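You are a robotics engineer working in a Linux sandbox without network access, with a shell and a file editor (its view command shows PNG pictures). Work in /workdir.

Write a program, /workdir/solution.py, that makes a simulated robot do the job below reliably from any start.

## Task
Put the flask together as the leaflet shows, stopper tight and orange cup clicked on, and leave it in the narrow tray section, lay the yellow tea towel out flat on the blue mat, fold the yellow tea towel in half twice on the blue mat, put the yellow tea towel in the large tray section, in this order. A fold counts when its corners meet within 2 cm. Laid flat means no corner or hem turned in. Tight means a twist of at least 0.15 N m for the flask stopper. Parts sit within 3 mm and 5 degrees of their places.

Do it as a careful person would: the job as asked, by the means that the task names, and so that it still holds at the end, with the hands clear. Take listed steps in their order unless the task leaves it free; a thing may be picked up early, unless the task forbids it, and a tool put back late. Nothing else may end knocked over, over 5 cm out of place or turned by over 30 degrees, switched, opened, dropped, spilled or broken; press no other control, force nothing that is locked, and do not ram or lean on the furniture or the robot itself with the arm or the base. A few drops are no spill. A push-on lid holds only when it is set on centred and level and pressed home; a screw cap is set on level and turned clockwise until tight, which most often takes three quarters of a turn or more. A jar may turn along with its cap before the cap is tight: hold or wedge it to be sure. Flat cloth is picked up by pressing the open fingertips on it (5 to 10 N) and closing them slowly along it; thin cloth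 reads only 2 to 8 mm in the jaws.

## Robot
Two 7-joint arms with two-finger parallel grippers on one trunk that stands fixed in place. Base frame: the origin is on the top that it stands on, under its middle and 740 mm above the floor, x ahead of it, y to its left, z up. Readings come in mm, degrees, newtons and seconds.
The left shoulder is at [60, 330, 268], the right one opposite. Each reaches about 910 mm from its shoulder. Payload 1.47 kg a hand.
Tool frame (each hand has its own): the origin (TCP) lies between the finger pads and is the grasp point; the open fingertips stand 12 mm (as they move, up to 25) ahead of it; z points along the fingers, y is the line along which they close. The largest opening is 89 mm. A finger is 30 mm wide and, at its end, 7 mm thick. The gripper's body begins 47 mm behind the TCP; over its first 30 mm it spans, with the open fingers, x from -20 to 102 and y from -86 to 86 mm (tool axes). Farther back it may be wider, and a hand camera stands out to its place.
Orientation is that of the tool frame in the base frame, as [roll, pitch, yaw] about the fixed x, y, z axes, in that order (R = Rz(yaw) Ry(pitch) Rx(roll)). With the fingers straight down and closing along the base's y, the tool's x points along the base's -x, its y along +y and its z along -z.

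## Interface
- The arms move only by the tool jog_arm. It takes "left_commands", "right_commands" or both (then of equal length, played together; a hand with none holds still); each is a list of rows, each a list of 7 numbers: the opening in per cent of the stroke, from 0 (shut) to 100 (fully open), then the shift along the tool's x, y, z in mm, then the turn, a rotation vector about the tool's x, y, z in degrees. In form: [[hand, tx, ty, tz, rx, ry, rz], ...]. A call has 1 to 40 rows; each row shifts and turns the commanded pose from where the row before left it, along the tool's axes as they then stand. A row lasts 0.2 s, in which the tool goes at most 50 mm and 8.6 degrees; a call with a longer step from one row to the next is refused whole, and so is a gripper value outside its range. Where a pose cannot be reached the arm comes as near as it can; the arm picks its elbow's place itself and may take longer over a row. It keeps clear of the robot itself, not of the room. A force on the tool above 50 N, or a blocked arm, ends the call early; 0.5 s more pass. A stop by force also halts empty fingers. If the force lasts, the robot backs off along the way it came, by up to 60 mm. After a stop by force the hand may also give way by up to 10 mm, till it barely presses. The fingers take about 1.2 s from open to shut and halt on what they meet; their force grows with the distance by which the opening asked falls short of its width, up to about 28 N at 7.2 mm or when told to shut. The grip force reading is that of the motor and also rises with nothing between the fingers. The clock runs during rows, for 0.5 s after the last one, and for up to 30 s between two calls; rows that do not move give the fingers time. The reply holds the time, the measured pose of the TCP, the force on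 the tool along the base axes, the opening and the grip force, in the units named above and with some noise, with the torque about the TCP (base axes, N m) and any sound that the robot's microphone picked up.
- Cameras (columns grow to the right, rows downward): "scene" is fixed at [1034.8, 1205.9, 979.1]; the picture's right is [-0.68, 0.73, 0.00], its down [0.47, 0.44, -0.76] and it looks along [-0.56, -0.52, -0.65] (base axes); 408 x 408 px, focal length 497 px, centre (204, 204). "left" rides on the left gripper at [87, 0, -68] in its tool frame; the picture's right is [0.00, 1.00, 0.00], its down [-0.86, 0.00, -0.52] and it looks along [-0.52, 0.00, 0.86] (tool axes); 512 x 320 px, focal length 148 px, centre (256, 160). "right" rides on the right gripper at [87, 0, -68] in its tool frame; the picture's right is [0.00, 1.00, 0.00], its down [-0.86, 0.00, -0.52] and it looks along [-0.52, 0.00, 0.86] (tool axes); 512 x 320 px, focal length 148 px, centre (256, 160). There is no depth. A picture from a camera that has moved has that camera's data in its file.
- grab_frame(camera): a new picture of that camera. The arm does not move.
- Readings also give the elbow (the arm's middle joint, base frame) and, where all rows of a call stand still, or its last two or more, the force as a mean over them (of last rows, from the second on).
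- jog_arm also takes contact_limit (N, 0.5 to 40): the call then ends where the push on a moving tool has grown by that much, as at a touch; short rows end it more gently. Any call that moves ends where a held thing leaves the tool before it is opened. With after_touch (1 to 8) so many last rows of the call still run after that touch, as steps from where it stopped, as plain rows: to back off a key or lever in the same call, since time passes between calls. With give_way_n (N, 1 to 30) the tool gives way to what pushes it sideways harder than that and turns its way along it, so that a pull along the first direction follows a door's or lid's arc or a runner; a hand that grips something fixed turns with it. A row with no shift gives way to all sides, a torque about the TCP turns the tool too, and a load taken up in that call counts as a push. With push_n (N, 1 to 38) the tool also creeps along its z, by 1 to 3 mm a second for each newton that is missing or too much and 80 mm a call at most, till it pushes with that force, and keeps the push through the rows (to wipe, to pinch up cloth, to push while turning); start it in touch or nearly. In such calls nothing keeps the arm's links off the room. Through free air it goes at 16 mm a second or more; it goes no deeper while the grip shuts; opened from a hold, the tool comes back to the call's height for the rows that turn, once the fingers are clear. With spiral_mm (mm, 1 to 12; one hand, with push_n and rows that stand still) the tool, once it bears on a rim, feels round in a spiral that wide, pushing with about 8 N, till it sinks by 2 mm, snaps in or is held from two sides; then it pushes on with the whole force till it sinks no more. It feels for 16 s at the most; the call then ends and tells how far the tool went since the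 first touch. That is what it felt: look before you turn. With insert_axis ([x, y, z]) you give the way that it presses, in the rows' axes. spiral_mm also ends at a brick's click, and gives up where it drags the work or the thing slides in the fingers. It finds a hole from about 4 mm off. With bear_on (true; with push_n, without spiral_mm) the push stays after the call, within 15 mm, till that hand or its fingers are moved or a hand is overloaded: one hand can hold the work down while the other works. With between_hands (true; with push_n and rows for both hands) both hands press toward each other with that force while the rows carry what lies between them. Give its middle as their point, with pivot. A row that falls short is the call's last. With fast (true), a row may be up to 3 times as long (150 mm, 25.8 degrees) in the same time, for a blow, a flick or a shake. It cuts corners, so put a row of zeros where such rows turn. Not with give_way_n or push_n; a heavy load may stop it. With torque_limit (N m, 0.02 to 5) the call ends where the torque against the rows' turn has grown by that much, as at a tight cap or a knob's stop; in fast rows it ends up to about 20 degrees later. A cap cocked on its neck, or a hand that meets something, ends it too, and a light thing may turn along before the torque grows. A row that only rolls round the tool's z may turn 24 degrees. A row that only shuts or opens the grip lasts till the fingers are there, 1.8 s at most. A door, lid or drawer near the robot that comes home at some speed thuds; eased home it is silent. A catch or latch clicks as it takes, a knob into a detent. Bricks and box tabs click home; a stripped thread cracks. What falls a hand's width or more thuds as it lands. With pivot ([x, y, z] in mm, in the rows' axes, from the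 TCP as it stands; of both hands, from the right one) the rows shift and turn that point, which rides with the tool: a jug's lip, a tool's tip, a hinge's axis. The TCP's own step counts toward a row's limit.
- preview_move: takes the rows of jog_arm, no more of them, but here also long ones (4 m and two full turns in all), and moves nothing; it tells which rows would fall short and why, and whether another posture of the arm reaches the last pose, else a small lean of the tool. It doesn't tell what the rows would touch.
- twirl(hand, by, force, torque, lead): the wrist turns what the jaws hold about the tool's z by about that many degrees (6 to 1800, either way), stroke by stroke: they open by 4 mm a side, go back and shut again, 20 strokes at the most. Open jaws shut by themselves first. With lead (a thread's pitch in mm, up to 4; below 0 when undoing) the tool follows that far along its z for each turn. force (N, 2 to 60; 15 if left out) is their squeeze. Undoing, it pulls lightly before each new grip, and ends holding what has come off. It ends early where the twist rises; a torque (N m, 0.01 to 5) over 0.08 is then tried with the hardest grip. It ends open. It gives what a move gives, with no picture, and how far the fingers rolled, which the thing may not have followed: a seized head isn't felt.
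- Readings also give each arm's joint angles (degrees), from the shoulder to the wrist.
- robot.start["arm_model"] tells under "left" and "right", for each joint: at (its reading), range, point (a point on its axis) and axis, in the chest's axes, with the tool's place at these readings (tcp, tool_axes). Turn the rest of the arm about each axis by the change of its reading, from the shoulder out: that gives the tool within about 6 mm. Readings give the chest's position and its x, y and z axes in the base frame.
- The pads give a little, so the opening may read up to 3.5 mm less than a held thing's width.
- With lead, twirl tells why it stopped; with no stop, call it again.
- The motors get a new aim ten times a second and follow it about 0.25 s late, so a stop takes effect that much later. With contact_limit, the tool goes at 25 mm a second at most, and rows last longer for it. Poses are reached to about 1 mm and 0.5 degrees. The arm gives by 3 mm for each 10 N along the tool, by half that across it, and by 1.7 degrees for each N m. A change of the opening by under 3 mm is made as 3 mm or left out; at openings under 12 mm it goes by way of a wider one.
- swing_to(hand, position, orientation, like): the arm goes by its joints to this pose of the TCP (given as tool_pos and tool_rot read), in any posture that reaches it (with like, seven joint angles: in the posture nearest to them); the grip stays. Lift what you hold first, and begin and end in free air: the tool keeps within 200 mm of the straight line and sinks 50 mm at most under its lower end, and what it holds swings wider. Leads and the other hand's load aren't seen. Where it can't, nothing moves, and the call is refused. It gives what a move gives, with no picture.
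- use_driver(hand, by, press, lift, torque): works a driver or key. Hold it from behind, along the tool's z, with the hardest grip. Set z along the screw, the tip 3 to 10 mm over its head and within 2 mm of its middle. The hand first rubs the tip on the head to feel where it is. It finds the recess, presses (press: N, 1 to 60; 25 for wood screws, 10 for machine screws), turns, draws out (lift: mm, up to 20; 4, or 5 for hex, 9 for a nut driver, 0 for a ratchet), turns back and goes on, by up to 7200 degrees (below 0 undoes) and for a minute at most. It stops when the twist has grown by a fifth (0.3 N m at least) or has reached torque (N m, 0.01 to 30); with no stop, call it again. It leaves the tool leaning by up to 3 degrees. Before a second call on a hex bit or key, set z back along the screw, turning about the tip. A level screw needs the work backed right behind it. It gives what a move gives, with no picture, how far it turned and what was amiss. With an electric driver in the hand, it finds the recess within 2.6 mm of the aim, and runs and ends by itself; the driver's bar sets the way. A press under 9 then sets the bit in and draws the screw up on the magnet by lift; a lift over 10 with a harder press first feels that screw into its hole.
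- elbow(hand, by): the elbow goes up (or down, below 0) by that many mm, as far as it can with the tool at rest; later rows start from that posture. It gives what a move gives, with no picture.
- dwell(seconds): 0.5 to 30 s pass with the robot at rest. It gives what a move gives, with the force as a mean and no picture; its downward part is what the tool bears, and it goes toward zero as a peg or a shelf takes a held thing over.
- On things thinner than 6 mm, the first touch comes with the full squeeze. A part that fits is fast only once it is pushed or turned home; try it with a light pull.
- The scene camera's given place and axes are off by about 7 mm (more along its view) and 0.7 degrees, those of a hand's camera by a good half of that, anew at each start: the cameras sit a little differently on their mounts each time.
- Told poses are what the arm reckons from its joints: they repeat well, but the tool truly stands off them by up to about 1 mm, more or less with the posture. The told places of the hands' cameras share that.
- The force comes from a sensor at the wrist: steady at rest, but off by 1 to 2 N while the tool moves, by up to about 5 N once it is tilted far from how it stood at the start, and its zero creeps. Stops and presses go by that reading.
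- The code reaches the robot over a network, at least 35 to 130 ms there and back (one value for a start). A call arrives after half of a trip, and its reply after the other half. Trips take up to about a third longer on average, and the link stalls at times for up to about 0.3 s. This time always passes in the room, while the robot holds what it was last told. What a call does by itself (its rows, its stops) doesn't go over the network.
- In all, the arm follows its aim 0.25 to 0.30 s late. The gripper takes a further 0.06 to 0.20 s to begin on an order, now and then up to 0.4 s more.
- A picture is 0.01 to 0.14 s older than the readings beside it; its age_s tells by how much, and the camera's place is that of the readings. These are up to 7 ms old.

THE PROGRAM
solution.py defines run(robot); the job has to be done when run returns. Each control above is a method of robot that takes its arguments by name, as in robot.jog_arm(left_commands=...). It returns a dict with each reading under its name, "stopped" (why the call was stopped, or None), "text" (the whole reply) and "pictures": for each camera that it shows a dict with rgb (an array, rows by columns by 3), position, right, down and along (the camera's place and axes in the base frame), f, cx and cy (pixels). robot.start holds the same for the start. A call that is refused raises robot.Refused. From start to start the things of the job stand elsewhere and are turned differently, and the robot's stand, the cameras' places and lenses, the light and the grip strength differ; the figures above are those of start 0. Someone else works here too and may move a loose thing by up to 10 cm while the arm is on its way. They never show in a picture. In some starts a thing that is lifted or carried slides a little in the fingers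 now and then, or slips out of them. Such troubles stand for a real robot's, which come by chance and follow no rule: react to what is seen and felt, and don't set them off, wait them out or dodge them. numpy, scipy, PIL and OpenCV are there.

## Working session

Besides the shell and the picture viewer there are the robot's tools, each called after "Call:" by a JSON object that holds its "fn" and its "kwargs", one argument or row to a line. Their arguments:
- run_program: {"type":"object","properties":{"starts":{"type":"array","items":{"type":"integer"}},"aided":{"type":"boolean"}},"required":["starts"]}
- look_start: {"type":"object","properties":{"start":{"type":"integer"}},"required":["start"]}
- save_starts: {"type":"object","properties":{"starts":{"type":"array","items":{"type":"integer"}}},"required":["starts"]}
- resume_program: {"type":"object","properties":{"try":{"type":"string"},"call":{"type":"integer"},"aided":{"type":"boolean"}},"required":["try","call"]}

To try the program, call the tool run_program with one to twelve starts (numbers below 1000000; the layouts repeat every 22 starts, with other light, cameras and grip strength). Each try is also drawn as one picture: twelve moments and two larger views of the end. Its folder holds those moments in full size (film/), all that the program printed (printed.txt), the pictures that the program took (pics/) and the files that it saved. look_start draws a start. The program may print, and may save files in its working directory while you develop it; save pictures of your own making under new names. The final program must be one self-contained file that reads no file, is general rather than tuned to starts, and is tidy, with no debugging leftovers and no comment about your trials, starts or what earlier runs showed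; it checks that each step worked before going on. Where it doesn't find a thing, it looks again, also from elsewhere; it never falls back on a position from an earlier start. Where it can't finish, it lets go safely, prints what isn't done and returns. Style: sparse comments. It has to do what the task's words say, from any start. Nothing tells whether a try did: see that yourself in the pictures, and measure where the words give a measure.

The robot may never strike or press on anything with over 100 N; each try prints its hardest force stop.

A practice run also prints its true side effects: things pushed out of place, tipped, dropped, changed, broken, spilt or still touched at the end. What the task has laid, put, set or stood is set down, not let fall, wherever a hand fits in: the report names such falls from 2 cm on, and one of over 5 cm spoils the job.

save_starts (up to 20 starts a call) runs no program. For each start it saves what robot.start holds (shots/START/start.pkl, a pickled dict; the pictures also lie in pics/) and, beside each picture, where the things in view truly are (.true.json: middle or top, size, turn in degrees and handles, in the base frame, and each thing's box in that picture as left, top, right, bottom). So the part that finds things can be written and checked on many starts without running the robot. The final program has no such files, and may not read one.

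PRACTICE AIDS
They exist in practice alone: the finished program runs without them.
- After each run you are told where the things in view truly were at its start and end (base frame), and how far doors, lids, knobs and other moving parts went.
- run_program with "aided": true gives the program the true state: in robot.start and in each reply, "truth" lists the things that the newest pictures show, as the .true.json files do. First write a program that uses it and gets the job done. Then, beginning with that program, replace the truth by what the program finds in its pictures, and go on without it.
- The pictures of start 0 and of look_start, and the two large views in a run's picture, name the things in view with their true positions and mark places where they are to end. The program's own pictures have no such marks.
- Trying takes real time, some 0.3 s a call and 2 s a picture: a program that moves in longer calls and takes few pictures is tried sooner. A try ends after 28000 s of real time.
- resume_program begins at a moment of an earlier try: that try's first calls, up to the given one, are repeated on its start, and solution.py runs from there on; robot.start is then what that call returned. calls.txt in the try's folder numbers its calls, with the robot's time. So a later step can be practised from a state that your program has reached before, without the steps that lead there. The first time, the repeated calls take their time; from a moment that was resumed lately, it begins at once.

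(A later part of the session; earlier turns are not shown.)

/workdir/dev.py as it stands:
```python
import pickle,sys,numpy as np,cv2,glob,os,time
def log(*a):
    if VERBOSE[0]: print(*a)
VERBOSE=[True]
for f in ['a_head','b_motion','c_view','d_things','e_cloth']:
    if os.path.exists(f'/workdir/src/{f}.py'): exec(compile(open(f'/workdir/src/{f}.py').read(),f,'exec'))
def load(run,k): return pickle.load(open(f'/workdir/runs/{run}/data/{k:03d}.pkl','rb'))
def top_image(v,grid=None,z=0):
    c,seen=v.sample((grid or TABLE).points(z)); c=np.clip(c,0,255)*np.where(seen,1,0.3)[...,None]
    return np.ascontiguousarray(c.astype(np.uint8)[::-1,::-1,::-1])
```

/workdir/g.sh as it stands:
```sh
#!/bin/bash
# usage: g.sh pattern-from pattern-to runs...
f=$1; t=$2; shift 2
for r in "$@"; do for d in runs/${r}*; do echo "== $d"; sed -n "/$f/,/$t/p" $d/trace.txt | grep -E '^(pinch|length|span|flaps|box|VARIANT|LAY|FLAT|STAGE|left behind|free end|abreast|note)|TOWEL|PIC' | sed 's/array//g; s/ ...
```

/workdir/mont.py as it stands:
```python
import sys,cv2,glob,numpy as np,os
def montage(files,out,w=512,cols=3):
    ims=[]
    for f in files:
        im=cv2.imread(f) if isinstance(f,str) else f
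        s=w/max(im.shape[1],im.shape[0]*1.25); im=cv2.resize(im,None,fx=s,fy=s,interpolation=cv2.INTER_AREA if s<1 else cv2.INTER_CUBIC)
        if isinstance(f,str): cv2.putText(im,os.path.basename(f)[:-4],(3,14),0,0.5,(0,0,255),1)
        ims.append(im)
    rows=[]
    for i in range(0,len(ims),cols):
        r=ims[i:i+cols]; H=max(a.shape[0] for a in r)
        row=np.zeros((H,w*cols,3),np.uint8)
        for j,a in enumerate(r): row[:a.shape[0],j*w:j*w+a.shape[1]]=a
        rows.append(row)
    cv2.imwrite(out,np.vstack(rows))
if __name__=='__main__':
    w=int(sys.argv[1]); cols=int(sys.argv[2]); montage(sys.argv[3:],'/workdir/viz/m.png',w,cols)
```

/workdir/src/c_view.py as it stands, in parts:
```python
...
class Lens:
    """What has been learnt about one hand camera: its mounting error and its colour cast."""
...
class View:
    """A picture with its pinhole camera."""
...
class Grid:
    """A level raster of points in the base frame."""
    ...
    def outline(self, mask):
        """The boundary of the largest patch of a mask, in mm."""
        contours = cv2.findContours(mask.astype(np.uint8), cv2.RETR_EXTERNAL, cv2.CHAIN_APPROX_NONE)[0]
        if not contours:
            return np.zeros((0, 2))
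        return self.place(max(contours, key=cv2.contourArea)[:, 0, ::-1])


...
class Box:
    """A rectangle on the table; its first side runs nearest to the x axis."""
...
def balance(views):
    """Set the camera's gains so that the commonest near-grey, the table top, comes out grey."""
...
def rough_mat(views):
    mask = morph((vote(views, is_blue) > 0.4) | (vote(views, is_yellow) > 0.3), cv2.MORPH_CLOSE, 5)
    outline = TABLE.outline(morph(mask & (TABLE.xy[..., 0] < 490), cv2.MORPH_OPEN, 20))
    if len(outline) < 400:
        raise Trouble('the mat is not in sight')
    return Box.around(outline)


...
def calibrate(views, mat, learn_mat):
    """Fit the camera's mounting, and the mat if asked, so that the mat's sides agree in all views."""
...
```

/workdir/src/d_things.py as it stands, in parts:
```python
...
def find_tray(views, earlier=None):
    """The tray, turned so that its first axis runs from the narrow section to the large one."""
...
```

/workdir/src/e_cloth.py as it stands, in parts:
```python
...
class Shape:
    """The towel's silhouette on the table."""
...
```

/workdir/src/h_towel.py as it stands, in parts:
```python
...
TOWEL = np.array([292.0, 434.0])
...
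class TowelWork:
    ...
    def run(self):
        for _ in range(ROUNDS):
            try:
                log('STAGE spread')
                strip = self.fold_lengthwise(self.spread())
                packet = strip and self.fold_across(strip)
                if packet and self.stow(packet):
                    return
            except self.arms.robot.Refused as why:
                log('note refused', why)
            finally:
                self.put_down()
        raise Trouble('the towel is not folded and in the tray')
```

Call:
{"fn": "run_program", "kwargs": {
  "starts": [22,23,24,25,26,27,28,29,30,31,32],
  "aided": true
}}

```text
start 22: the program ran to its end; ended at 317 s after 144 calls; force stops 0; side effects: none; picture: runs/045_start22/film.png
truly, at the start (base frame, mm): narrow tray section top [136.0, 811.0, 6.0], turned 91.0 degrees; flask body middle [148.0, 599.0, 69.0], turned 172.0 degrees; tea strainer middle [475.0, 618.0, 21.0], turned 49.0 degrees; white cup middle [315.0, 630.0, 20.0], turned 86.0 degrees; flask stopper middle [421.0, 658.0, 16.0], turned 103.0 degrees; orange cup middle [236.0, 651.0, 26.0], turned 92.0 degrees; yellow tea towel middle [268.0, 377.0, 19.0], its own corners [[317.0, 342.0, 2.0], [230.0, 299.0, 2.0], [272.0, 347.0, 39.0], [307.0, 548.0, 2.0]], 26% lying open; blue mat top [267.0, 327.0, 1.0], turned 90.0 degrees; large tray section top [305.0, 814.0, 6.0], turned 91.0 degrees; flask leaflet middle [-54.0, 677.0, 133.0], turned 88.0 degrees; green shorts middle [281.0, -72.0, 30.0], its own corners (two of the hem, then the upper outer ends) [[232.0, -30.0, 1.0], [252.0, -138.0, 1.0], [270.0, -158.0, 35.0], [178.0, -68.0, 2.0]], the middle of its top edge [308.0, -154.0, 49.0],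 23% lying open; picnic tray middle [263.0, 813.0, 14.0], turned 91.0 degrees
truly, at the end (base frame, mm): narrow tray section top [136.0, 811.0, 6.0], turned 91.0 degrees; flask body middle [438.0, 202.0, 69.0], turned 84.0 degrees; orange cup middle [437.0, 202.0, 140.0], turned 70.0 degrees; yellow tea towel middle [268.0, 377.0, 19.0], its own corners [[317.0, 342.0, 2.0], [230.0, 299.0, 2.0], [272.0, 347.0, 39.0], [307.0, 548.0, 2.0]], 26% lying open; blue mat top [267.0, 327.0, 1.0], turned 90.0 degrees; large tray section top [305.0, 814.0, 6.0], turned 91.0 degrees; green shorts middle [281.0, -72.0, 30.0], its own corners (two of the hem, then the upper outer ends) [[232.0, -30.0, 1.0], [252.0, -138.0, 1.0], [270.0, -158.0, 35.0], [178.0, -68.0, 2.0]], the middle of its top edge [308.0, -154.0, 49.0], 23% lying open; folded beige shorts middle [286.0, -433.0, 24.0], turned 91.0 degrees; folded blue shorts middle [294.0, -430.0, 8.0], turned 89.0 degrees
Flask: the flask does not stand in the narrow section

start 23: the program ran to its end; ended at 1288 s after 599 calls; force stops 1, the hardest at 50 N; side effects: none; picture: runs/045_start23/film.png
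truly, at the start (base frame, mm): narrow tray section top [153.0, 777.0, 6.0], turned 89.0 degrees; flask body middle [123.0, 606.0, 68.0], turned -93.0 degrees; tea strainer middle [488.0, 498.0, 21.0], turned 26.0 degrees; white cup middle [411.0, 600.0, 20.0], turned 16.0 degrees; flask stopper middle [303.0, 589.0, 16.0], turned 112.0 degrees; orange cup middle [205.0, 606.0, 26.0], turned 107.0 degrees; yellow tea towel middle [307.0, 326.0, 22.0], its own corners [[324.0, 290.0, 2.0], [247.0, 247.0, 6.0], [317.0, 298.0, 38.0], [418.0, 430.0, 2.0]], 24% lying open; blue mat top [267.0, 277.0, 1.0], turned 90.0 degrees; large tray section top [322.0, 773.0, 6.0], turned 89.0 degrees; flask leaflet middle [-40.0, 652.0, 133.0], turned 89.0 degrees; green shorts middle [281.0, -122.0, 30.0], its own corners (two of the hem, then the upper outer ends) [[232.0, -80.0, 1.0], [252.0, -188.0, 1.0], [270.0, -208.0, 35.0], [178.0, -118.0, 2.0]], the middle of its top edge [308.0, -204.0, 49.0], 23% lying open; picnic tray middle [280.0, 774.0, 14.0], turned 89.0 degrees
truly, at the end (base frame, mm): narrow tray section top [153.0, 777.0, 6.0], turned 89.0 degrees; flask body middle [155.0, 777.0, 74.0], turned -105.0 degrees; orange cup middle [155.0, 777.0, 144.0], turned 50.0 degrees; yellow tea towel middle [363.0, 288.0, 4.0], its own corners [[218.0, 509.0, 2.0], [489.0, 497.0, 3.0], [497.0, 70.0, 4.0], [222.0, 74.0, 2.0]], 94% lying open; blue mat top [267.0, 277.0, 1.0], turned 90.0 degrees; large tray section top [322.0, 773.0, 6.0], turned 89.0 degrees; green shorts middle [281.0, -122.0, 30.0], its own corners (two of the hem, then the upper outer ends) [[232.0, -80.0, 1.0], [252.0, -188.0, 1.0], [270.0, -208.0, 35.0], [178.0, -118.0, 2.0]], the middle of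 its top edge [308.0, -204.0, 49.0], 23% lying open; picnic tray middle [280.0, 774.0, 14.0], turned 89.0 degrees
Towel: the towel could not be laid out flat

start 24: the program ran to its end; ended at 1407 s after 670 calls; force stops 0; side effects: none; picture: runs/045_start24/film.png
truly, at the start (base frame, mm): narrow tray section top [130.0, 823.0, 6.0], turned 86.0 degrees; flask body middle [106.0, 649.0, 68.0], turned -89.0 degrees; tea strainer middle [500.0, 694.0, 21.0], turned 52.0 degrees; white cup middle [308.0, 642.0, 20.0], turned 81.0 degrees; flask stopper middle [429.0, 644.0, 16.0], turned 40.0 degrees; orange cup middle [199.0, 641.0, 26.0], turned -113.0 degrees; yellow tea towel middle [230.0, 400.0, 20.0], its own corners [[256.0, 375.0, 2.0], [186.0, 320.0, 2.0], [237.0, 408.0, 27.0], [278.0, 554.0, 2.0]], 26% lying open; blue mat top [267.0, 327.0, 1.0], turned 90.0 degrees; large tray section top [299.0, 812.0, 6.0], turned 86.0 degrees; green shorts middle [281.0, -72.0, 30.0], its own corners (two of the hem, then the upper outer ends) [[232.0, -30.0, 1.0], [252.0, -138.0, 1.0], [270.0, -158.0, 35.0], [178.0, -68.0, 2.0]], the middle of its top edge [308.0, -154.0, 49.0], 23% lying open
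truly, at the end (base frame, mm): narrow tray section top [130.0, 823.0, 6.0], turned 86.0 degrees; flask body middle [131.0, 825.0, 74.0], turned -88.0 degrees; orange cup middle [131.0, 825.0, 144.0], turned -113.0 degrees; yellow tea towel middle [300.0, 342.0, 4.0], its own corners [[432.0, 562.0, 12.0], [173.0, 543.0, 16.0], [177.0, 119.0, 2.0], [442.0, 138.0, 14.0]], 93% lying open; blue mat top [267.0, 327.0, 1.0], turned 90.0 degrees; large tray section top [299.0, 812.0, 6.0], turned 86.0 degrees; flask leaflet middle [-73.0, 646.0, 133.0], turned 91.0 degrees; green shorts middle [281.0, -72.0, 30.0], its own corners (two of the hem, then the upper outer ends) [[232.0, -30.0, 1.0], [252.0, -138.0, 1.0], [270.0, -158.0, 35.0], [178.0, -68.0, 2.0]], the middle of its top edge [308.0, -154.0, 49.0], 23% lying open; picnic tray middle [257.0, 815.0, 14.0], turned 86.0 degrees; folded beige shorts middle [286.0, -433.0, 24.0], turned 91.0 degrees; folded blue shorts middle [294.0, -430.0, 8.0], turned 89.0 degrees
Towel: the towel could not be laid out flat

start 25: the program ran to its end; ended at 1448 s after 687 calls; force stops 0; side effects: none; picture: runs/045_start25/film.png
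truly, at the start (base frame, mm): narrow tray section top [162.0, 831.0, 6.0], turned 86.0 degrees; flask body middle [105.0, 636.0, 68.0], turned 94.0 degrees; tea strainer middle [302.0, 665.0, 21.0], turned -43.0 degrees; white cup middle [396.0, 630.0, 20.0], turned 4.0 degrees; flask stopper middle [496.0, 543.0, 16.0], turned -124.0 degrees; orange cup middle [238.0, 635.0, 26.0], turned 84.0 degrees; yellow tea towel middle [232.0, 372.0, 22.0], its own corners [[264.0, 341.0, 2.0], [176.0, 303.0, 2.0], [242.0, 359.0, 56.0], [319.0, 497.0, 3.0]], 24% lying open; large tray section top [330.0, 819.0, 6.0], turned 86.0 degrees; flask leaflet middle [-76.0, 680.0, 133.0], turned 87.0 degrees; green shorts middle [281.0, -72.0, 30.0], its own corners (two of the hem, then the upper outer ends) [[232.0, -30.0, 1.0], [252.0, -138.0, 1.0], [270.0, -158.0, 35.0], [178.0, -68.0, 2.0]], the middle of its top edge [308.0, -154.0, 49.0], 23% lying open; picnic tray middle [288.0, 822.0, 14.0], turned 86.0 degrees
truly, at the end (base frame, mm): narrow tray section top [162.0, 831.0, 6.0], turned 86.0 degrees; flask body middle [163.0, 831.0, 74.0], turned 95.0 degrees; orange cup middle [163.0, 831.0, 144.0], turned 84.0 degrees; yellow tea towel middle [349.0, 404.0, 7.0], its own corners [[191.0, 604.0, 45.0], [335.0, 419.0, 12.0], [514.0, 271.0, -60.0], [284.0, 225.0, 15.0]], 50% lying open; blue mat top [267.0, 327.0, 1.0], turned 90.0 degrees; large tray section top [330.0, 819.0, 6.0], turned 86.0 degrees; green shorts middle [281.0, -72.0, 30.0], its own corners (two of the hem, then the upper outer ends) [[232.0, -30.0, 1.0], [252.0, -138.0, 1.0], [270.0, -158.0, 35.0], [178.0, -68.0, 2.0]], the middle of its top edge [308.0, -154.0, 49.0], 23% lying open; folded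 beige shorts middle [286.0, -433.0, 24.0], turned 91.0 degrees; folded blue shorts middle [294.0, -430.0, 8.0], turned 89.0 degrees
Towel: the towel could not be laid out flat

start 26: the program ran to its end; ended at 690 s after 344 calls; force stops 0; side effects: none; picture: runs/045_start26/film.png
truly, at the start (base frame, mm): narrow tray section top [147.0, 817.0, 6.0], turned 95.0 degrees; flask body middle [84.0, 646.0, 68.0], turned -161.0 degrees; tea strainer middle [474.0, 630.0, 21.0], turned -133.0 degrees; white cup middle [248.0, 626.0, 20.0], turned 17.0 degrees; flask stopper middle [356.0, 645.0, 16.0], turned -67.0 degrees; orange cup middle [169.0, 645.0, 26.0], turned 98.0 degrees; yellow tea towel middle [300.0, 405.0, 18.0], its own corners [[337.0, 373.0, 2.0], [264.0, 321.0, 2.0], [177.0, 522.0, 2.0], [395.0, 544.0, 2.0]], 32% lying open; blue mat top [267.0, 327.0, 1.0], turned 90.0 degrees; large tray section top [316.0, 831.0, 6.0], turned 95.0 degrees; flask leaflet middle [-75.0, 638.0, 133.0], turned 89.0 degrees; green shorts middle [281.0, -72.0, 30.0], its own corners (two of the hem, then the upper outer ends) [[232.0, -30.0, 1.0], [252.0, -138.0, 1.0], [270.0, -158.0, 35.0], [178.0, -68.0, 2.0]], the middle of its top edge [308.0, -154.0, 49.0], 23% lying open; picnic tray middle [274.0, 827.0, 14.0], turned 95.0 degrees
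truly, at the end (base frame, mm): narrow tray section top [147.0, 817.0, 6.0], turned 95.0 degrees; flask body middle [147.0, 815.0, 74.0], turned -165.0 degrees; orange cup middle [147.0, 815.0, 144.0], turned 137.0 degrees; yellow tea towel middle [328.0, 836.0, 12.0], its own corners [[197.0, 879.0, 13.0], [235.0, 880.0, 29.0], [226.0, 888.0, 7.0], [217.0, 886.0, 11.0]], 25% lying open; blue mat top [267.0, 327.0, 1.0], turned 90.0 degrees; large tray section top [316.0, 831.0, 6.0], turned 95.0 degrees; picnic tray middle [274.0, 827.0, 14.0], turned 95.0 degrees; green shorts middle [281.0, -72.0, 30.0], its own corners (two of the hem, then the upper outer ends) [[232.0, -30.0, 1.0], [252.0, -138.0, 1.0], [270.0, -158.0, 35.0], [178.0, -68.0, 2.0]], the middle of its top edge [308.0, -154.0, 49.0], 23% lying open; long divider middle [172.0, 1161.0, 27.0], turned 180.0 degrees; folded beige shorts middle [286.0, -433.0, 24.0], turned 91.0 degrees; folded blue shorts middle [294.0, -430.0, 8.0], turned 89.0 degrees; short divider middle [172.0, 1193.0, 27.0], turned 180.0 degrees; flask leaflet middle [-75.0, 638.0, 133.0], turned 89.0 degrees

start 27: the program ran to its end; ended at 1096 s after 558 calls; force stops 0; side effects: none; picture: runs/045_start27/film.png
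truly, at the start (base frame, mm): narrow tray section top [174.0, 829.0, 6.0], turned 87.0 degrees; flask body middle [145.0, 653.0, 68.0], turned -177.0 degrees; tea strainer middle [419.0, 666.0, 21.0], turned 12.0 degrees; white cup middle [317.0, 652.0, 20.0], turned -90.0 degrees; flask stopper middle [433.0, 603.0, 16.0], turned -45.0 degrees; orange cup middle [245.0, 653.0, 26.0], turned 89.0 degrees; yellow tea towel middle [285.0, 378.0, 21.0], its own corners [[318.0, 351.0, 2.0], [250.0, 287.0, 3.0], [298.0, 381.0, 40.0], [339.0, 512.0, 2.0]], 25% lying open; blue mat top [267.0, 327.0, 1.0], turned 90.0 degrees; large tray section top [342.0, 819.0, 6.0], turned 87.0 degrees; flask leaflet middle [-44.0, 669.0, 133.0], turned 85.0 degrees; green shorts middle [281.0, -72.0, 30.0], its own corners (two of the hem, then the upper outer ends) [[232.0, -30.0, 1.0], [252.0, -138.0, 1.0], [270.0, -158.0, 35.0], [178.0, -68.0, 2.0]], the middle of its top edge [308.0, -154.0, 49.0], 23% lying open; picnic tray middle [300.0, 822.0, 14.0], turned 87.0 degrees
truly, at the end (base frame, mm): flask body middle [175.0, 829.0, 74.0], turned -172.0 degrees; orange cup middle [175.0, 829.0, 144.0], turned 30.0 degrees; yellow tea towel middle [345.0, 819.0, 16.0], its own corners [[268.0, 902.0, 16.0], [265.0, 877.0, 9.0], [224.0, 861.0, 17.0], [267.0, 894.0, 12.0]], 26% lying open; blue mat top [267.0, 327.0, 1.0], turned 90.0 degrees; large tray section top [342.0, 819.0, 6.0], turned 87.0 degrees; picnic tray middle [300.0, 822.0, 14.0], turned 87.0 degrees; green shorts middle [281.0, -72.0, 30.0], its own corners (two of the hem, then the upper outer ends) [[232.0, -30.0, 1.0], [252.0, -138.0, 1.0], [270.0, -158.0, 35.0], [178.0, -68.0, 2.0]], the middle of its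 top edge [308.0, -154.0, 49.0], 23% lying open; folded beige shorts middle [286.0, -433.0, 24.0], turned 91.0 degrees; flask leaflet middle [-44.0, 669.0, 133.0], turned 85.0 degrees; long divider middle [172.0, 1161.0, 27.0], turned 180.0 degrees; folded blue shorts middle [294.0, -430.0, 8.0], turned 89.0 degrees

start 28: the program ran to its end; ended at 162 s after 97 calls; force stops 0; side effects: flask is still touched; picture: runs/045_start28/film.png
truly, at the start (base frame, mm): narrow tray section top [160.0, 812.0, 6.0], turned 91.0 degrees; flask body middle [115.0, 656.0, 68.0], turned 179.0 degrees; tea strainer middle [459.0, 673.0, 21.0], turned 80.0 degrees; white cup middle [430.0, 599.0, 21.0], turned 141.0 degrees; flask stopper middle [217.0, 635.0, 16.0], turned 55.0 degrees; orange cup middle [324.0, 648.0, 26.0], turned -12.0 degrees; yellow tea towel middle [315.0, 409.0, 23.0], its own corners [[369.0, 372.0, 2.0], [273.0, 313.0, 2.0], [314.0, 390.0, 55.0], [394.0, 537.0, 2.0]], 22% lying open; blue mat top [267.0, 327.0, 1.0], turned 90.0 degrees; large tray section top [329.0, 814.0, 6.0], turned 91.0 degrees; flask leaflet middle [-45.0, 714.0, 133.0], turned 90.0 degrees; picnic tray middle [287.0, 813.0, 14.0], turned 91.0 degrees; green shorts middle [281.0, -72.0, 30.0], its own corners (two of the hem, then the upper outer ends) [[232.0, -30.0, 1.0], [252.0, -138.0, 1.0], [270.0, -158.0, 35.0], [178.0, -68.0, 2.0]], the middle of its top edge [308.0, -154.0, 49.0], 23% lying open
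truly, at the end (base frame, mm): narrow tray section top [160.0, 812.0, 6.0], turned 91.0 degrees; flask body middle [434.0, 201.0, 69.0], turned 99.0 degrees; tea strainer middle [362.0, 682.0, 21.0], turned 89.0 degrees; white cup middle [430.0, 599.0, 21.0], turned 141.0 degrees; flask stopper middle [217.0, 635.0, 16.0], turned 55.0 degrees; orange cup middle [324.0, 647.0, 26.0], turned -12.0 degrees; yellow tea towel middle [315.0, 409.0, 23.0], its own corners [[369.0, 372.0, 2.0], [273.0, 313.0, 2.0], [314.0, 390.0, 55.0], [394.0, 537.0, 2.0]], 22% lying open; blue mat top [267.0, 327.0, 1.0], turned 90.0 degrees; large tray section top [329.0, 814.0, 6.0], turned 91.0 degrees; picnic tray middle [287.0, 813.0, 14.0], turned 91.0 degrees; green shorts middle [281.0, -72.0, 30.0], its own corners (two of the hem, then the upper outer ends) [[232.0, -30.0, 1.0], [252.0, -138.0, 1.0], [270.0, -158.0, 35.0], [178.0, -68.0, 2.0]], the middle of its top edge [308.0, -154.0, 49.0], 23% lying open; flask leaflet middle [-45.0, 714.0, 133.0], turned 90.0 degrees
Flask: the strainer could not be gripped

start 29: the program ran to its end; ended at 1034 s after 535 calls; force stops 0; side effects: none; picture: runs/045_start29/film.png
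truly, at the start (base frame, mm): narrow tray section top [174.0, 774.0, 6.0], turned 92.0 degrees; flask body middle [129.0, 602.0, 68.0], turned 78.0 degrees; tea strainer middle [499.0, 586.0, 21.0], turned 38.0 degrees; white cup middle [288.0, 591.0, 20.0], turned 71.0 degrees; flask stopper middle [398.0, 590.0, 16.0], turned -27.0 degrees; orange cup middle [211.0, 595.0, 26.0], turned 96.0 degrees; yellow tea towel middle [287.0, 313.0, 20.0], its own corners [[329.0, 278.0, 2.0], [247.0, 232.0, 2.0], [202.0, 308.0, 2.0], [369.0, 470.0, 2.0]], 30% lying open; blue mat top [267.0, 277.0, 1.0], turned 90.0 degrees; large tray section top [343.0, 780.0, 6.0], turned 92.0 degrees; flask leaflet middle [-47.0, 659.0, 133.0], turned 88.0 degrees; green shorts middle [281.0, -122.0, 30.0], its own corners (two of the hem, then the upper outer ends) [[232.0, -80.0, 1.0], [252.0, -188.0, 1.0], [270.0, -208.0, 35.0], [178.0, -118.0, 2.0]], the middle of its top edge [308.0, -204.0, 49.0], 23% lying open; picnic tray middle [301.0, 778.0, 14.0], turned 92.0 degrees
truly, at the end (base frame, mm): flask body middle [175.0, 777.0, 74.0], turned 75.0 degrees; orange cup middle [175.0, 777.0, 144.0], turned 96.0 degrees; yellow tea towel middle [334.0, 779.0, 18.0], its own corners [[246.0, 849.0, 26.0], [248.0, 831.0, 20.0], [247.0, 840.0, 12.0], [284.0, 812.0, 7.0]], 22% lying open; blue mat top [267.0, 277.0, 1.0], turned 90.0 degrees; large tray section top [343.0, 780.0, 6.0], turned 92.0 degrees; picnic tray middle [301.0, 778.0, 14.0], turned 92.0 degrees; green shorts middle [281.0, -122.0, 30.0], its own corners (two of the hem, then the upper outer ends) [[232.0, -80.0, 1.0], [252.0, -188.0, 1.0], [270.0, -208.0, 35.0], [178.0, -118.0, 2.0]], the middle of its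 top edge [308.0, -204.0, 49.0], 23% lying open; flask leaflet middle [-47.0, 659.0, 133.0], turned 88.0 degrees; long divider middle [172.0, 1111.0, 27.0], turned 180.0 degrees

start 30: the program ran to its end; ended at 1245 s after 601 calls; force stops 0; side effects: none; picture: runs/045_start30/film.png
truly, at the start (base frame, mm): narrow tray section top [152.0, 825.0, 6.0], turned 90.0 degrees; flask body middle [127.0, 639.0, 68.0], turned 82.0 degrees; tea strainer middle [454.0, 678.0, 21.0], turned 151.0 degrees; white cup middle [390.0, 654.0, 20.0], turned 39.0 degrees; flask stopper middle [469.0, 610.0, 16.0], turned 168.0 degrees; orange cup middle [269.0, 653.0, 26.0], turned -162.0 degrees; yellow tea towel middle [286.0, 377.0, 21.0], its own corners [[320.0, 323.0, 2.0], [236.0, 297.0, 5.0], [300.0, 359.0, 50.0], [376.0, 514.0, 3.0]], 27% lying open; blue mat top [267.0, 327.0, 1.0], turned 90.0 degrees; large tray section top [321.0, 825.0, 6.0], turned 90.0 degrees; flask leaflet middle [-73.0, 654.0, 133.0], turned 91.0 degrees; green shorts middle [281.0, -72.0, 30.0], its own corners (two of the hem, then the upper outer ends) [[232.0, -30.0, 1.0], [252.0, -138.0, 1.0], [270.0, -158.0, 35.0], [178.0, -68.0, 2.0]], the middle of its top edge [308.0, -154.0, 49.0], 23% lying open; picnic tray middle [279.0, 825.0, 14.0], turned 90.0 degrees
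truly, at the end (base frame, mm): narrow tray section top [152.0, 825.0, 6.0], turned 90.0 degrees; flask body middle [152.0, 827.0, 74.0], turned 75.0 degrees; orange cup middle [152.0, 827.0, 144.0], turned -112.0 degrees; yellow tea towel middle [358.0, 332.0, 4.0], its own corners [[207.0, 547.0, 4.0], [488.0, 546.0, 1.0], [506.0, 122.0, 6.0], [243.0, 128.0, 17.0]], 94% lying open; blue mat top [267.0, 327.0, 1.0], turned 90.0 degrees; large tray section top [321.0, 825.0, 6.0], turned 90.0 degrees; green shorts middle [281.0, -72.0, 30.0], its own corners (two of the hem, then the upper outer ends) [[232.0, -30.0, 1.0], [252.0, -138.0, 1.0], [270.0, -158.0, 35.0], [178.0, -68.0, 2.0]], the middle of its top edge [308.0, -154.0, 49.0], 23% lying open; picnic tray middle [279.0, 825.0, 14.0], turned 90.0 degrees; folded beige shorts middle [286.0, -433.0, 24.0], turned 91.0 degrees; folded blue shorts middle [294.0, -430.0, 8.0], turned 89.0 degrees
Towel: the towel could not be laid out flat

start 31: the program ran to its end; ended at 602 s after 304 calls; force stops 0; side effects: none; picture: runs/045_start31/film.png
truly, at the start (base frame, mm): narrow tray section top [149.0, 815.0, 6.0], turned 93.0 degrees; flask body middle [136.0, 630.0, 68.0], turned -138.0 degrees; tea strainer middle [483.0, 784.0, 21.0], turned -160.0 degrees; white cup middle [359.0, 660.0, 20.0], turned 93.0 degrees; flask stopper middle [441.0, 619.0, 16.0], turned 165.0 degrees; orange cup middle [237.0, 642.0, 26.0], turned 90.0 degrees; yellow tea towel middle [239.0, 373.0, 21.0], its own corners [[265.0, 339.0, 2.0], [192.0, 292.0, 4.0], [263.0, 346.0, 50.0], [353.0, 489.0, 2.0]], 24% lying open; blue mat top [267.0, 327.0, 1.0], turned 90.0 degrees; large tray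 section top [318.0, 823.0, 6.0], turned 93.0 degrees; flask leaflet middle [-46.0, 698.0, 133.0], turned 82.0 degrees; green shorts middle [281.0, -72.0, 30.0], its own corners (two of the hem, then the upper outer ends) [[232.0, -30.0, 1.0], [252.0, -138.0, 1.0], [270.0, -158.0, 35.0], [178.0, -68.0, 2.0]], the middle of its top edge [308.0, -154.0, 49.0], 23% lying open; picnic tray middle [276.0, 821.0, 14.0], turned 93.0 degrees
truly, at the end (base frame, mm): flask body middle [151.0, 816.0, 74.0], turned -135.0 degrees; orange cup middle [151.0, 816.0, 144.0], turned 90.0 degrees; yellow tea towel middle [325.0, 824.0, 15.0], its own corners [[222.0, 881.0, 23.0], [228.0, 886.0, 11.0], [239.0, 888.0, 12.0], [238.0, 877.0, 7.0]], 22% lying open; blue mat top [267.0, 327.0, 1.0], turned 90.0 degrees; large tray section top [318.0, 823.0, 6.0], turned 93.0 degrees; picnic tray middle [276.0, 821.0, 14.0], turned 93.0 degrees; green shorts middle [281.0, -72.0, 30.0], its own corners (two of the hem, then the upper outer ends) [[232.0, -30.0, 1.0], [252.0, -138.0, 1.0], [270.0, -158.0, 35.0], [178.0, -68.0, 2.0]], the middle of its top edge [308.0, -154.0, 49.0], 23% lying open; flask leaflet middle [-46.0, 698.0, 133.0], turned 82.0 degrees; folded beige shorts middle [286.0, -433.0, 24.0], turned 91.0 degrees; long divider middle [172.0, 1161.0, 27.0], turned 180.0 degrees; folded blue shorts middle [294.0, -430.0, 8.0], turned 89.0 degrees

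start 32: the program ran to its end; ended at 874 s after 434 calls; force stops 0; side effects: none; picture: runs/045_start32/film.png
truly, at the start (base frame, mm): narrow tray section top [138.0, 748.0, 6.0], turned 92.0 degrees; flask body middle [129.0, 578.0, 68.0], turned -172.0 degrees; tea strainer middle [463.0, 601.0, 21.0], turned -44.0 degrees; white cup middle [320.0, 592.0, 20.0], turned 96.0 degrees; flask stopper middle [382.0, 592.0, 16.0], turned 90.0 degrees; orange cup middle [237.0, 592.0, 26.0], turned 90.0 degrees; yellow tea towel middle [296.0, 328.0, 18.0], its own corners [[337.0, 298.0, 2.0], [254.0, 252.0, 2.0], [164.0, 336.0, 2.0], [371.0, 480.0, 2.0]], 32% lying open; blue mat top [267.0, 277.0, 1.0], turned 90.0 degrees; large tray section top [307.0, 753.0, 6.0], turned 92.0 degrees; flask leaflet middle [-58.0, 624.0, 133.0], turned 93.0 degrees; green shorts middle [281.0, -122.0, 30.0], its own corners (two of the hem, then the upper outer ends) [[232.0, -80.0, 1.0], [252.0, -188.0, 1.0], [270.0, -208.0, 35.0], [178.0, -118.0, 2.0]], the middle of its top edge [308.0, -204.0, 49.0], 23% lying open; picnic tray middle [265.0, 752.0, 14.0], turned 92.0 degrees
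truly, at the end (base frame, mm): narrow tray section top [138.0, 748.0, 6.0], turned 92.0 degrees; flask body middle [138.0, 749.0, 74.0], turned -170.0 degrees; orange cup middle [138.0, 749.0, 144.0], turned 158.0 degrees; yellow tea towel middle [309.0, 752.0, 14.0], its own corners [[240.0, 812.0, 7.0], [233.0, 818.0, 7.0], [212.0, 821.0, 7.0], [209.0, 817.0, 8.0]], 23% lying open; blue mat top [267.0, 277.0, 1.0], turned 90.0 degrees; large tray section top [307.0, 753.0, 6.0], turned 92.0 degrees; picnic tray middle [265.0, 752.0, 14.0], turned 92.0 degrees; green shorts middle [281.0, -122.0, 30.0], its own corners (two of the hem, then the upper outer ends) [[232.0, -80.0, 1.0], [252.0, -188.0, 1.0], [270.0, -208.0, 35.0], [178.0, -118.0, 2.0]], the middle of its top edge [308.0, -204.0, 49.0], 23% lying open; flask leaflet middle [-58.0, 624.0, 133.0], turned 93.0 degrees; long divider middle [172.0, 1111.0, 27.0], turned 180.0 degrees
```

```bash
cd /workdir
tail -12 runs/045_start22/trace.txt | cut -c1-260; echo; grep -E '^(part|top|grasp|slipped|   TRUTH)|stopped' runs/045_start28/trace.txt | tail -32 | sed -E 's/ q\[.*\] \[/ [/' | cut -c1-230; grep -hE "^slipped|^grasp failed" runs/045_*/trace.txt | sort | uniq -c; grep -c "left the tool" runs/045_*/trace.txt
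```

```text
  [134|298.1|475] jog_arm  L p[350.0,680.2,259.6] r[180,0,0] F[-0.2,0.1,0.1] M0.01 w81.8 g0 q[-43,-4,-7,116,0,68,-50] 
  [135|298.8|476] jog_arm  L p[350.0,679.7,265.1] r[180,0,0] F[0.1,0.0,-0.3] M0.0 w81.8 g0 q[-43,-4,-7,115,0,69,-50] 
  [136|301.1|480] swing_to  L p[433.0,202.2,265.2] r[180,0,-80] F[-0.1,-0.3,0.2] M0.02 w81.8 g0 q[19,-16,0,127,0,69,-61] 
  [137|302.1|483] swing_to  L p[433.5,202.7,204.5] r[180,0,-80] F[-0.3,0.0,0.3] M0.01 w81.8 g0 q[18,-13,0,134,0,58,-61] 
  [138|302.9|484] jog_arm  L p[433.6,202.6,204.7] r[180,0,-80] F[-0.5,0.0,0.4] M0.01 w81.8 g0 q[18,-13,0,134,0,58,-61] 
  [139|306.4|491] jog_arm {'contact_limit': 4} L p[433.7,202.4,130.2] r[180,0,-80] F[-0.1,0.1,0.6] M0.01 w81.8 g0 q[18,-6,0,141,0,45,-61] 
  [140|308.4|496] jog_arm  L p[433.8,202.5,130.6] r[-180,0,-80] F[2.2,1.4,2.1] M-0.06 w57.8 g27 q[18,-6,0,141,0,45,-61] 
  [141|309.7|499] jog_arm  R p[434.9,196.2,65.3] r[130,-90,150] F[0.3,-0.2,0.8] M0.04 w88.4 g0 q[25,52,12,103,107,72,-159] 
  [142|312.4|508] jog_arm  R p[468.7,5.1,210.3] r[156,-90,124] F[0.4,-0.7,1.1] M0.05 w88.4 g0 q[8,23,4,123,90,88,-146] 
  [143|315.8|517] swing_to  R p[329.5,-120.5,300.2] r[180,0,50] F[0.0,-0.3,-0.1] M0.0 w88.4 g0 q[38,-27,0,131,0,76,-12] 
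  [144|316.9|519] jog_arm  L p[432.9,202.4,214.3] r[180,0,-80] F[0.3,-0.1,0.2] M0.0 w47.2 g0 q[18,-14,1,134,0,60,-61] ['heard: pop', 'stopped in row 2 (left hand): the held thing left the tool; the commanded pose is now the measured one']
slipped flask [432.9 202.4 214.3]

   TRUTH flask body [435.0, 201.0, 69.0] 0 99.0 [1.0, 137.0]
top flask body [433.2 200.8] 0.65
top flask body [433.2 200.6] 0.53
   TRUTH flask body [434.0, 201.0, 69.0] 0 99.0 [1.0, 137.0]
top strainer [458.8 673.1] 0.69
top strainer [460.5 672.4] 0.56
   TRUTH strainer [459.0, 673.0, 21.0] 0 80.0 [0.0, 42.0]
grasp failed strainer
top strainer [470.8 672.4] 0.11
part orange cup [324.6 647.4] 0.88
part white cup [429.8 599.1] 0.78
part stopper [218.2 634.6] 0.54
part strainer [362.5 681.2] 0.64
   TRUTH orange cup [324.0, 648.0, 26.0] 0 -12.0 [0.0, 52.0]
   TRUTH white cup [430.0, 599.0, 21.0] 2 141.0 [0.0, 42.0]
   TRUTH stopper [217.0, 635.0, 16.0] 0 55.0 [0.0, 31.0]
   TRUTH strainer [362.0, 682.0, 21.0] 0 89.0 [0.0, 42.0]
top strainer [362.3 682.4] 0.69
top strainer [363.4 681. ] 0.63
   TRUTH strainer [362.0, 682.0, 21.0] 0 89.0 [0.0, 42.0]
  [78|128.2|165] jog_arm {'contact_limit': 4} L p[363.2,681.5,51.8] r[-180,0,70] F[-0.8,-0.3,1.0] M0.02 w45.9 g0 ["stopped in row 7 (left hand): the force on the tool changed by as much as was asked; the commanded pose now lies on
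grasp failed strainer
top strainer [364.2 680.7] 0.63
top strainer [362.2 682. ] 0.59
   TRUTH strainer [362.0, 682.0, 21.0] 0 89.0 [0.0, 42.0]
  [87|144.6|188] jog_arm {'contact_limit': 4} L p[363.3,681.5,51.8] r[-180,0,70] F[-0.5,-0.2,0.7] M0.01 w45.9 g0 ["stopped in row 7 (left hand): the force on the tool changed by as much as was asked; the commanded pose now lies on
grasp failed strainer
top strainer [363.6 680.9] 0.65
top strainer [361.8 682. ] 0.59
   TRUTH strainer [362.0, 682.0, 21.0] 0 89.0 [0.0, 42.0]
  [96|160.7|215] jog_arm {'contact_limit': 4} L p[363.1,681.4,52.1] r[-180,0,70] F[-1.0,0.1,0.7] M0.02 w45.6 g0 ["stopped in row 7 (left hand): the force on the tool changed by as much as was asked; the commanded pose now lies on 
grasp failed strainer
      1 grasp failed orange cup
      4 grasp failed strainer
      1 grasp failed white cup
      1 slipped flask [432.9 202.4 214.3]
      1 slipped white cup [420.  521.4 201.6]
runs/045_start22/trace.txt:1
runs/045_start23/trace.txt:1
runs/045_start24/trace.txt:0
runs/045_start25/trace.txt:1
runs/045_start26/trace.txt:0
runs/045_start27/trace.txt:1
runs/045_start28/trace.txt:0
runs/045_start29/trace.txt:2
runs/045_start30/trace.txt:0
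runs/045_start31/trace.txt:0
runs/045_start32/trace.txt:1
```

```bash
cd /workdir && cat > sp.sh <<'E'
#!/bin/bash
# spreading history, one line per overview
for r in "$@"; do ./g.sh 'STAGE spread' XXX $r | grep -E '^(==|LAY|box|P|STAGE|FLAT|flaps|length)' | awk '/^LAY/{printf "L%s ", $2; next} /^P/{sub(/ d .*/,""); printf "%s ", $0; next} /^length/{printf "len%d ", $2; next} /^flaps/{printf "flaps%d ", NF/5; next} {print}' | sed 's/TOWEL//; s/\.0 box/ |/; s/  */ /g'; done
E
chmod +x sp.sh; ./sp.sh 045_start23 045_start24 | cut -c1-125
```

```text
== runs/045_start23
STAGE spread
P27 324 290 2 247 247 6 317 298 38 418 430 2 0.24 62 | 307 341 193 246 -9 0.26 23 55 52 14
P28 408 147 2 357 241 5 210 416 19 309 438 6 0.36 30 | 303 357 179 465 34 0.39 18 65 84 44
len466 P29 237 60 6 457 191 3 285 500 2 342 466 7 0.61 24 | 322 295 254 469 4 0.65 7 12 86 83
flaps1 L1 P30 234 134 13 499 75 4 364 461 2 450 392 2 0.55 32 | 364 285 270 456 0 0.58 53 132 6 4
P31 422 221 2 248 149 10 309 460 5 172 429 5 0.46 54 | 290 379 237 420 17 0.49 8 41 15 108
len441 P32 215 492 20 270 340 24 340 226 6 385 200 14 0.32 48 | 289 358 155 399 43 0.34 38 84 16 15
len399 P33 354 242 2 320 205 5 167 419 8 165 484 16 0.33 41 | 277 386 161 364 30 0.36 22 34 19 23
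len369 P34 290 366 32 216 415 13 364 118 6 393 162 6 0.34 46 | 327 339 163 442 22 0.36 22 27 74 82
len441 P35 418 134 6 378 223 4 161 566 1 261 333 7 0.39 27 | 290 353 142 500 17 0.40 59 6 12 82
len509 P36 217 30 7 412 216 2 205 561 1 422 409 2 0.58 20 | 303 296 237 538 1 0.62 11 10 141 110
flaps2 L1 P37 488 72 1 253 83 13 222 517 2 505 499 -6 0.89 21 | 356 295 295 442 -3 0.92 36 8 7 13
L-1 P38 440 65 3 155 82 12 167 507 2 434 503 2 0.96 18 | 297 287 298 447 -1 1.01 12 14 5 15
L1 P39 499 69 1 226 77 14 222 508 4 498 500 2 0.94 16 | 357 287 288 448 0 0.98 12 10 4 5
L-1 P40 450 69 2 174 87 29 168 500 2 436 507 2 0.95 29 | 300 286 300 445 1 0.99 6 16 6 11
L1 P41 500 67 1 227 76 18 223 504 5 498 498 3 0.94 18 | 358 284 286 450 0 0.98 10 9 1 3
L-1 P42 438 60 2 166 90 30 170 500 2 438 499 2 0.95 30 | 297 282 296 444 -1 0.98 4 15 6 11
L1 P43 500 70 2 226 81 22 222 507 5 498 500 2 0.93 22 | 357 285 287 453 0 0.98 11 11 3 5
P44 214 529 50 305 297 7 352 77 12 311 254 2 0.43 50 | 309 330 164 518 14 0.46 31 8 65 102
len519 P45 220 568 27 399 406 20 207 59 5 407 195 17 0.55 28 | 297 319 225 528 -2 0.58 19 6 99 125
flaps2 L1 P46 504 490 1 427 260 2 241 30 9 498 75 12 0.5 29 | 445 219 235 538 -28 0.51 13 25 101 135
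P47 137 542 11 291 354 25 343 104 13 327 192 3 0.34 37 | 289 357 155 513 21 0.35 18 4 56 101
len513 P48 227 545 1 360 403 15 218 36 15 406 192 8 0.47 30 | 306 289 201 502 0 0.49 9 7 95 126
flaps1 L1 P49 228 506 3 504 469 2 536 95 -10 294 86 2 0.84 21 | 374 299 287 443 5 0.87 28 12 9 35
L-1 P50 172 502 2 445 484 15 434 53 6 187 75 10 0.93 26 | 303 280 292 456 -1 0.98 9 4 9 17
L1 == runs/045_start24
STAGE spread
P27 256 375 2 186 320 2 237 408 27 278 554 2 0.26 58 | 227 418 175 272 5 0.29 32 43 47 21
P28 345 230 33 446 205 2 279 350 6 215 527 19 0.51 37 | 345 396 239 414 11 0.54 24 25 41 137
len434 P29 212 387 2 211 553 26 339 200 3 421 162 2 0.42 46 | 326 361 188 465 40 0.44 49 95 32 31
len465 P30 444 470 3 178 582 2 276 191 2 251 90 2 0.62 41 | 223 341 286 441 -26 0.67 168 9 11 7
flaps1 L1 P31 471 551 2 223 534 6 281 106 2 482 121 1 0.85 29 | 365 328 275 442 3 0.88 34 6 5 3
L-1 P32 456 546 2 166 541 9 165 114 4 453 110 2 0.99 17 | 309 330 302 444 0 1.02 11 18 13 8
L1 P33 474 548 1 222 552 5 219 116 2 493 117 1 0.93 27 | 353 336 284 447 1 0.93 13 9 3 9
L-1 P34 449 553 2 169 549 11 169 117 4 454 120 2 0.97 16 | 310 338 294 448 1 1.00 7 13 13 11
L1 P35 484 547 3 228 548 14 219 114 2 496 115 1 0.94 29 | 355 337 286 445 1 0.93 11 12 2 13
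L-1 P36 454 546 2 175 545 13 167 117 3 450 110 2 0.97 16 | 311 331 299 447 -1 1.01 13 14 9 11
L1 P37 494 550 1 229 554 15 217 121 2 494 120 1 0.92 28 | 355 336 286 456 0 0.94 18 7 6 10
P38 451 268 28 345 142 4 421 425 2 245 543 28 0.51 41 | 321 367 245 453 15 0.56 46 52 71 104
len452 P39 282 346 3 222 539 41 266 195 2 439 206 3 0.43 48 | 274 374 183 444 22 0.44 42 71 5 46
len447 P40 363 228 5 465 247 11 241 364 49 232 549 39 0.42 49 | 285 400 190 448 28 0.45 36 77 7 51
len451 P41 242 338 2 177 573 12 353 219 4 437 211 4 0.47 39 | 312 393 188 454 45 0.49 46 93 35 26
len455 P42 356 215 6 459 310 21 202 504 17 200 528 22 0.44 49 | 306 421 182 400 38 0.46 7 57 11 37
len411 P43 356 215 6 459 310 21 202 504 17 200 528 22 0.44 49 | 306 421 182 401 38 0.46 7 57 11 38
P44 477 284 2 365 210 2 288 586 2 217 614 1 0.47 44 | 299 423 176 437 30 0.51 20 30 8 42
len438 P45 352 431 2 257 538 23 359 307 21 319 213 14 0.34 50 | 270 407 175 405 13 0.39 38 19 60 81
len407 P46 371 290 2 300 152 4 285 421 13 225 600 14 0.39 44 | 287 386 200 469 15 0.43 15 58 107 75
len473 P47 411 242 3 236 101 2 368 449 2 180 551 4 0.54 31 | 292 334 232 485 1 0.59 22 3 103 99
flaps2 L1 P48 505 129 3 266 123 20 406 334 14 461 536 3 0.45 33 | 377 330 258 420 0 0.46 6 151 4 25
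P49 290 282 10 455 292 8 158 425 17 191 546 17 0.48 36 | 299 426 208 455 41 0.52 84 86 20 41
len457 P50 187 411 2 236 548 12 387 261 5 419 314 2 0.4 53 | 319 422 420 183 -38 0.43 67 19 51 42
len413 P51 352 219 2 380 259 2 240 498 22 282 502 13 0.36 49 | 288 422 154 437 32 0.40 15 54 20 46
len438 P52 197 479 14 217 534 14 357 248 2 345 278 9 0.33 49 | 309 437 142 400 36 0.36 23 36 10 30
len399 P53 427 254 16 405 274 26 197 495 24 290 442 9 0.33 40 | 309 406 147 423 39 0.34 56 45 41 17
len424 P54 427 254 16 405 274 26 197 495 24 290 442 9 0.33 40 | 310 406 147 422 40 0.34 54 46 43 16
P55 213 589 52 342 400 4 539 255 -34 318 253 2 0.43 52 | 317 384 191 472 45 0.45 92 110 21 17
len472 P56 439 231 2 330 303 16 253 510 14 322 438 13 0.39 39 | 304 402 164 435 34 0.42 66 50 43 27
len431 P57 218 573 43 274 371 35 402 132 6 339 302 2 0.38 45 | 330 377 177 493 32 0.39 10 60 99 61
len498 P58 163 590 13 359 464 2 220 97 10 386 274 7 0.5 32 | 285 362 222 515 5 0.54 8 7 125 118
flaps1 L1 P59 496 533 15 249 511 17 244 85 6 509 141 -5 0.92 17 | 369 316 294 440 2 0.94 11 25 34 8
L-1 
```

```bash
cd /workdir && grep -E "left the tool" runs/045_*/trace.txt | sed -E 's/runs.045_//; s/.trace.txt//; s/ (F|r)\[[^]]*\]//g; s/ q\[[^]]*\]//g; s/; the commanded.*//' | cut -c1-220; grep -n "^STAGE" runs/045_start2[3579]/trace.txt runs/045_start32/trace.txt | cut -d/ -f2,3 | tr '\n' ' ' | sed 's/045_//g; s/.trace.txt//g; s/STAGE //g' | cut -c1-700
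cat > t_mask.py <<'E'
import sys
from dev import *
from mont import montage
VERBOSE[0]=False
def setup(run):
    cache=f'runs/{run}/bench.pkl'
    if not os.path.exists(cache):
        lens={'left':Lens(),'right':Lens()}
        ds=[load(run,k) for k in range(1,9)]
        vs=[View(d['picture'],lens[d['camera']]) for d in ds]
        views,others=vs[:2]+vs[5:7],vs[2:5]
        balance(views); balance(others)
        mat=calibrate(views+vs[7:],rough_mat(views),True); calibrate(others,mat,False); tray=find_tray(views)
        pickle.dump(({h:(l.mount,l.gain) for h,l in lens.items()},(mat.centre,mat.size,mat.yaw),(tray.centre,tray.size,tray.yaw)),open(cache,'wb'))
    lens,mat,tray=pickle.load(open(cache,'rb'))
    L={}
    for h,(m,g) in lens.items(): L[h]=Lens(); L[h].mount,L[h].gain=m,g
    return L,Box(*mat),Box(*tray)
def view(run,k):
    L,mat,tray=setup(run); d=load(run,k)
    return View(d['picture'],L[d['camera']]),mat,np.array(d['truth']['yellow tea towel']['own_corners'])
def render(run,k,z=3,pad=25):
    v,mat,c=view(run,k); sh=Shape(v,mat,z)
    lo=sh.outline.min(0)-pad; g=Grid(lo,sh.outline.max(0)+pad,1.0)
    im=top_image(v,g,z); H,W=im.shape[:2]
    px=lambda p:(int(round(W-1-(p[1]-lo[1]))),int(round(H-1-(p[0]-lo[0]))))
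    for p in sh.outline[::2]: cv2.circle(im,px(p),0,(0,0,255),-1)
    for p in c: cv2.circle(im,px(p),3,(0,255,0),1)
    return im
if __name__=='__main__':
    ims=[]
    for a in sys.argv[3:]:
        p=a.split(':')
        for k in p[1].split(','): ims.append(render(p[0],int(k),int(p[2]) if len(p)>2 else 3))
    montage(ims,'viz/m.png',int(sys.argv[1]),int(sys.argv[2]))
E
python3 t_mask.py 560 3 045_start24:32,34,37 045_start23:38,40,43
```

```text
start22:  [144|316.9|519] jog_arm  L p[432.9,202.4,214.3] M0.0 w47.2 g0 ['heard: pop', 'stopped in row 2 (left hand): the held thing left the tool
start23:  [468|1015.1|2139] jog_arm {'push_n': 7} L p[194.1,541.3,25.7] M-0.01 w30.0 g0 R p[339.4,101.6,27.5] M0.0 w31.2 g0 ['stopped in row 1 (left hand): the held thing left the tool
start25:  [165|352.9|580] swing_to  L p[392.0,488.3,310.8] M-0.01 w0.0 g18 ['stopped (left hand): the held thing left the tool
start27:  [100|230.3|324] swing_to  L p[420.0,521.4,201.6] M0.03 w7.6 g2 ['heard: thud', 'stopped (left hand): the held thing left the tool
start29:  [163|338.8|594] jog_arm  L p[351.4,449.3,48.5] M0.01 w0.0 g23 ['stopped in row 3 (left hand): the held thing left the tool
start29:  [429|860.7|1814] jog_arm {'push_n': 7} L p[215.3,536.3,25.9] M0.02 w30.8 g0 R p[377.1,245.4,28.3] M0.0 w29.7 g0 ['stopped in row 1 (left hand): the held thing left the tool
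start32:  [177|382.0|665] jog_arm  L p[414.1,165.3,48.7] M-0.01 w0.0 g23 ['stopped in row 3 (left hand): the held thing left the tool
start23:214:spread start25:208:spread start27:271:spread start27:633:fold1 start27:655:fold2 start27:686:stow start29:208:spread start29:599:fold1 start29:621:fold2 start29:652:stow start32:208:spread start32:470:fold1 start32:492:fold2 start32:523:stow 
```

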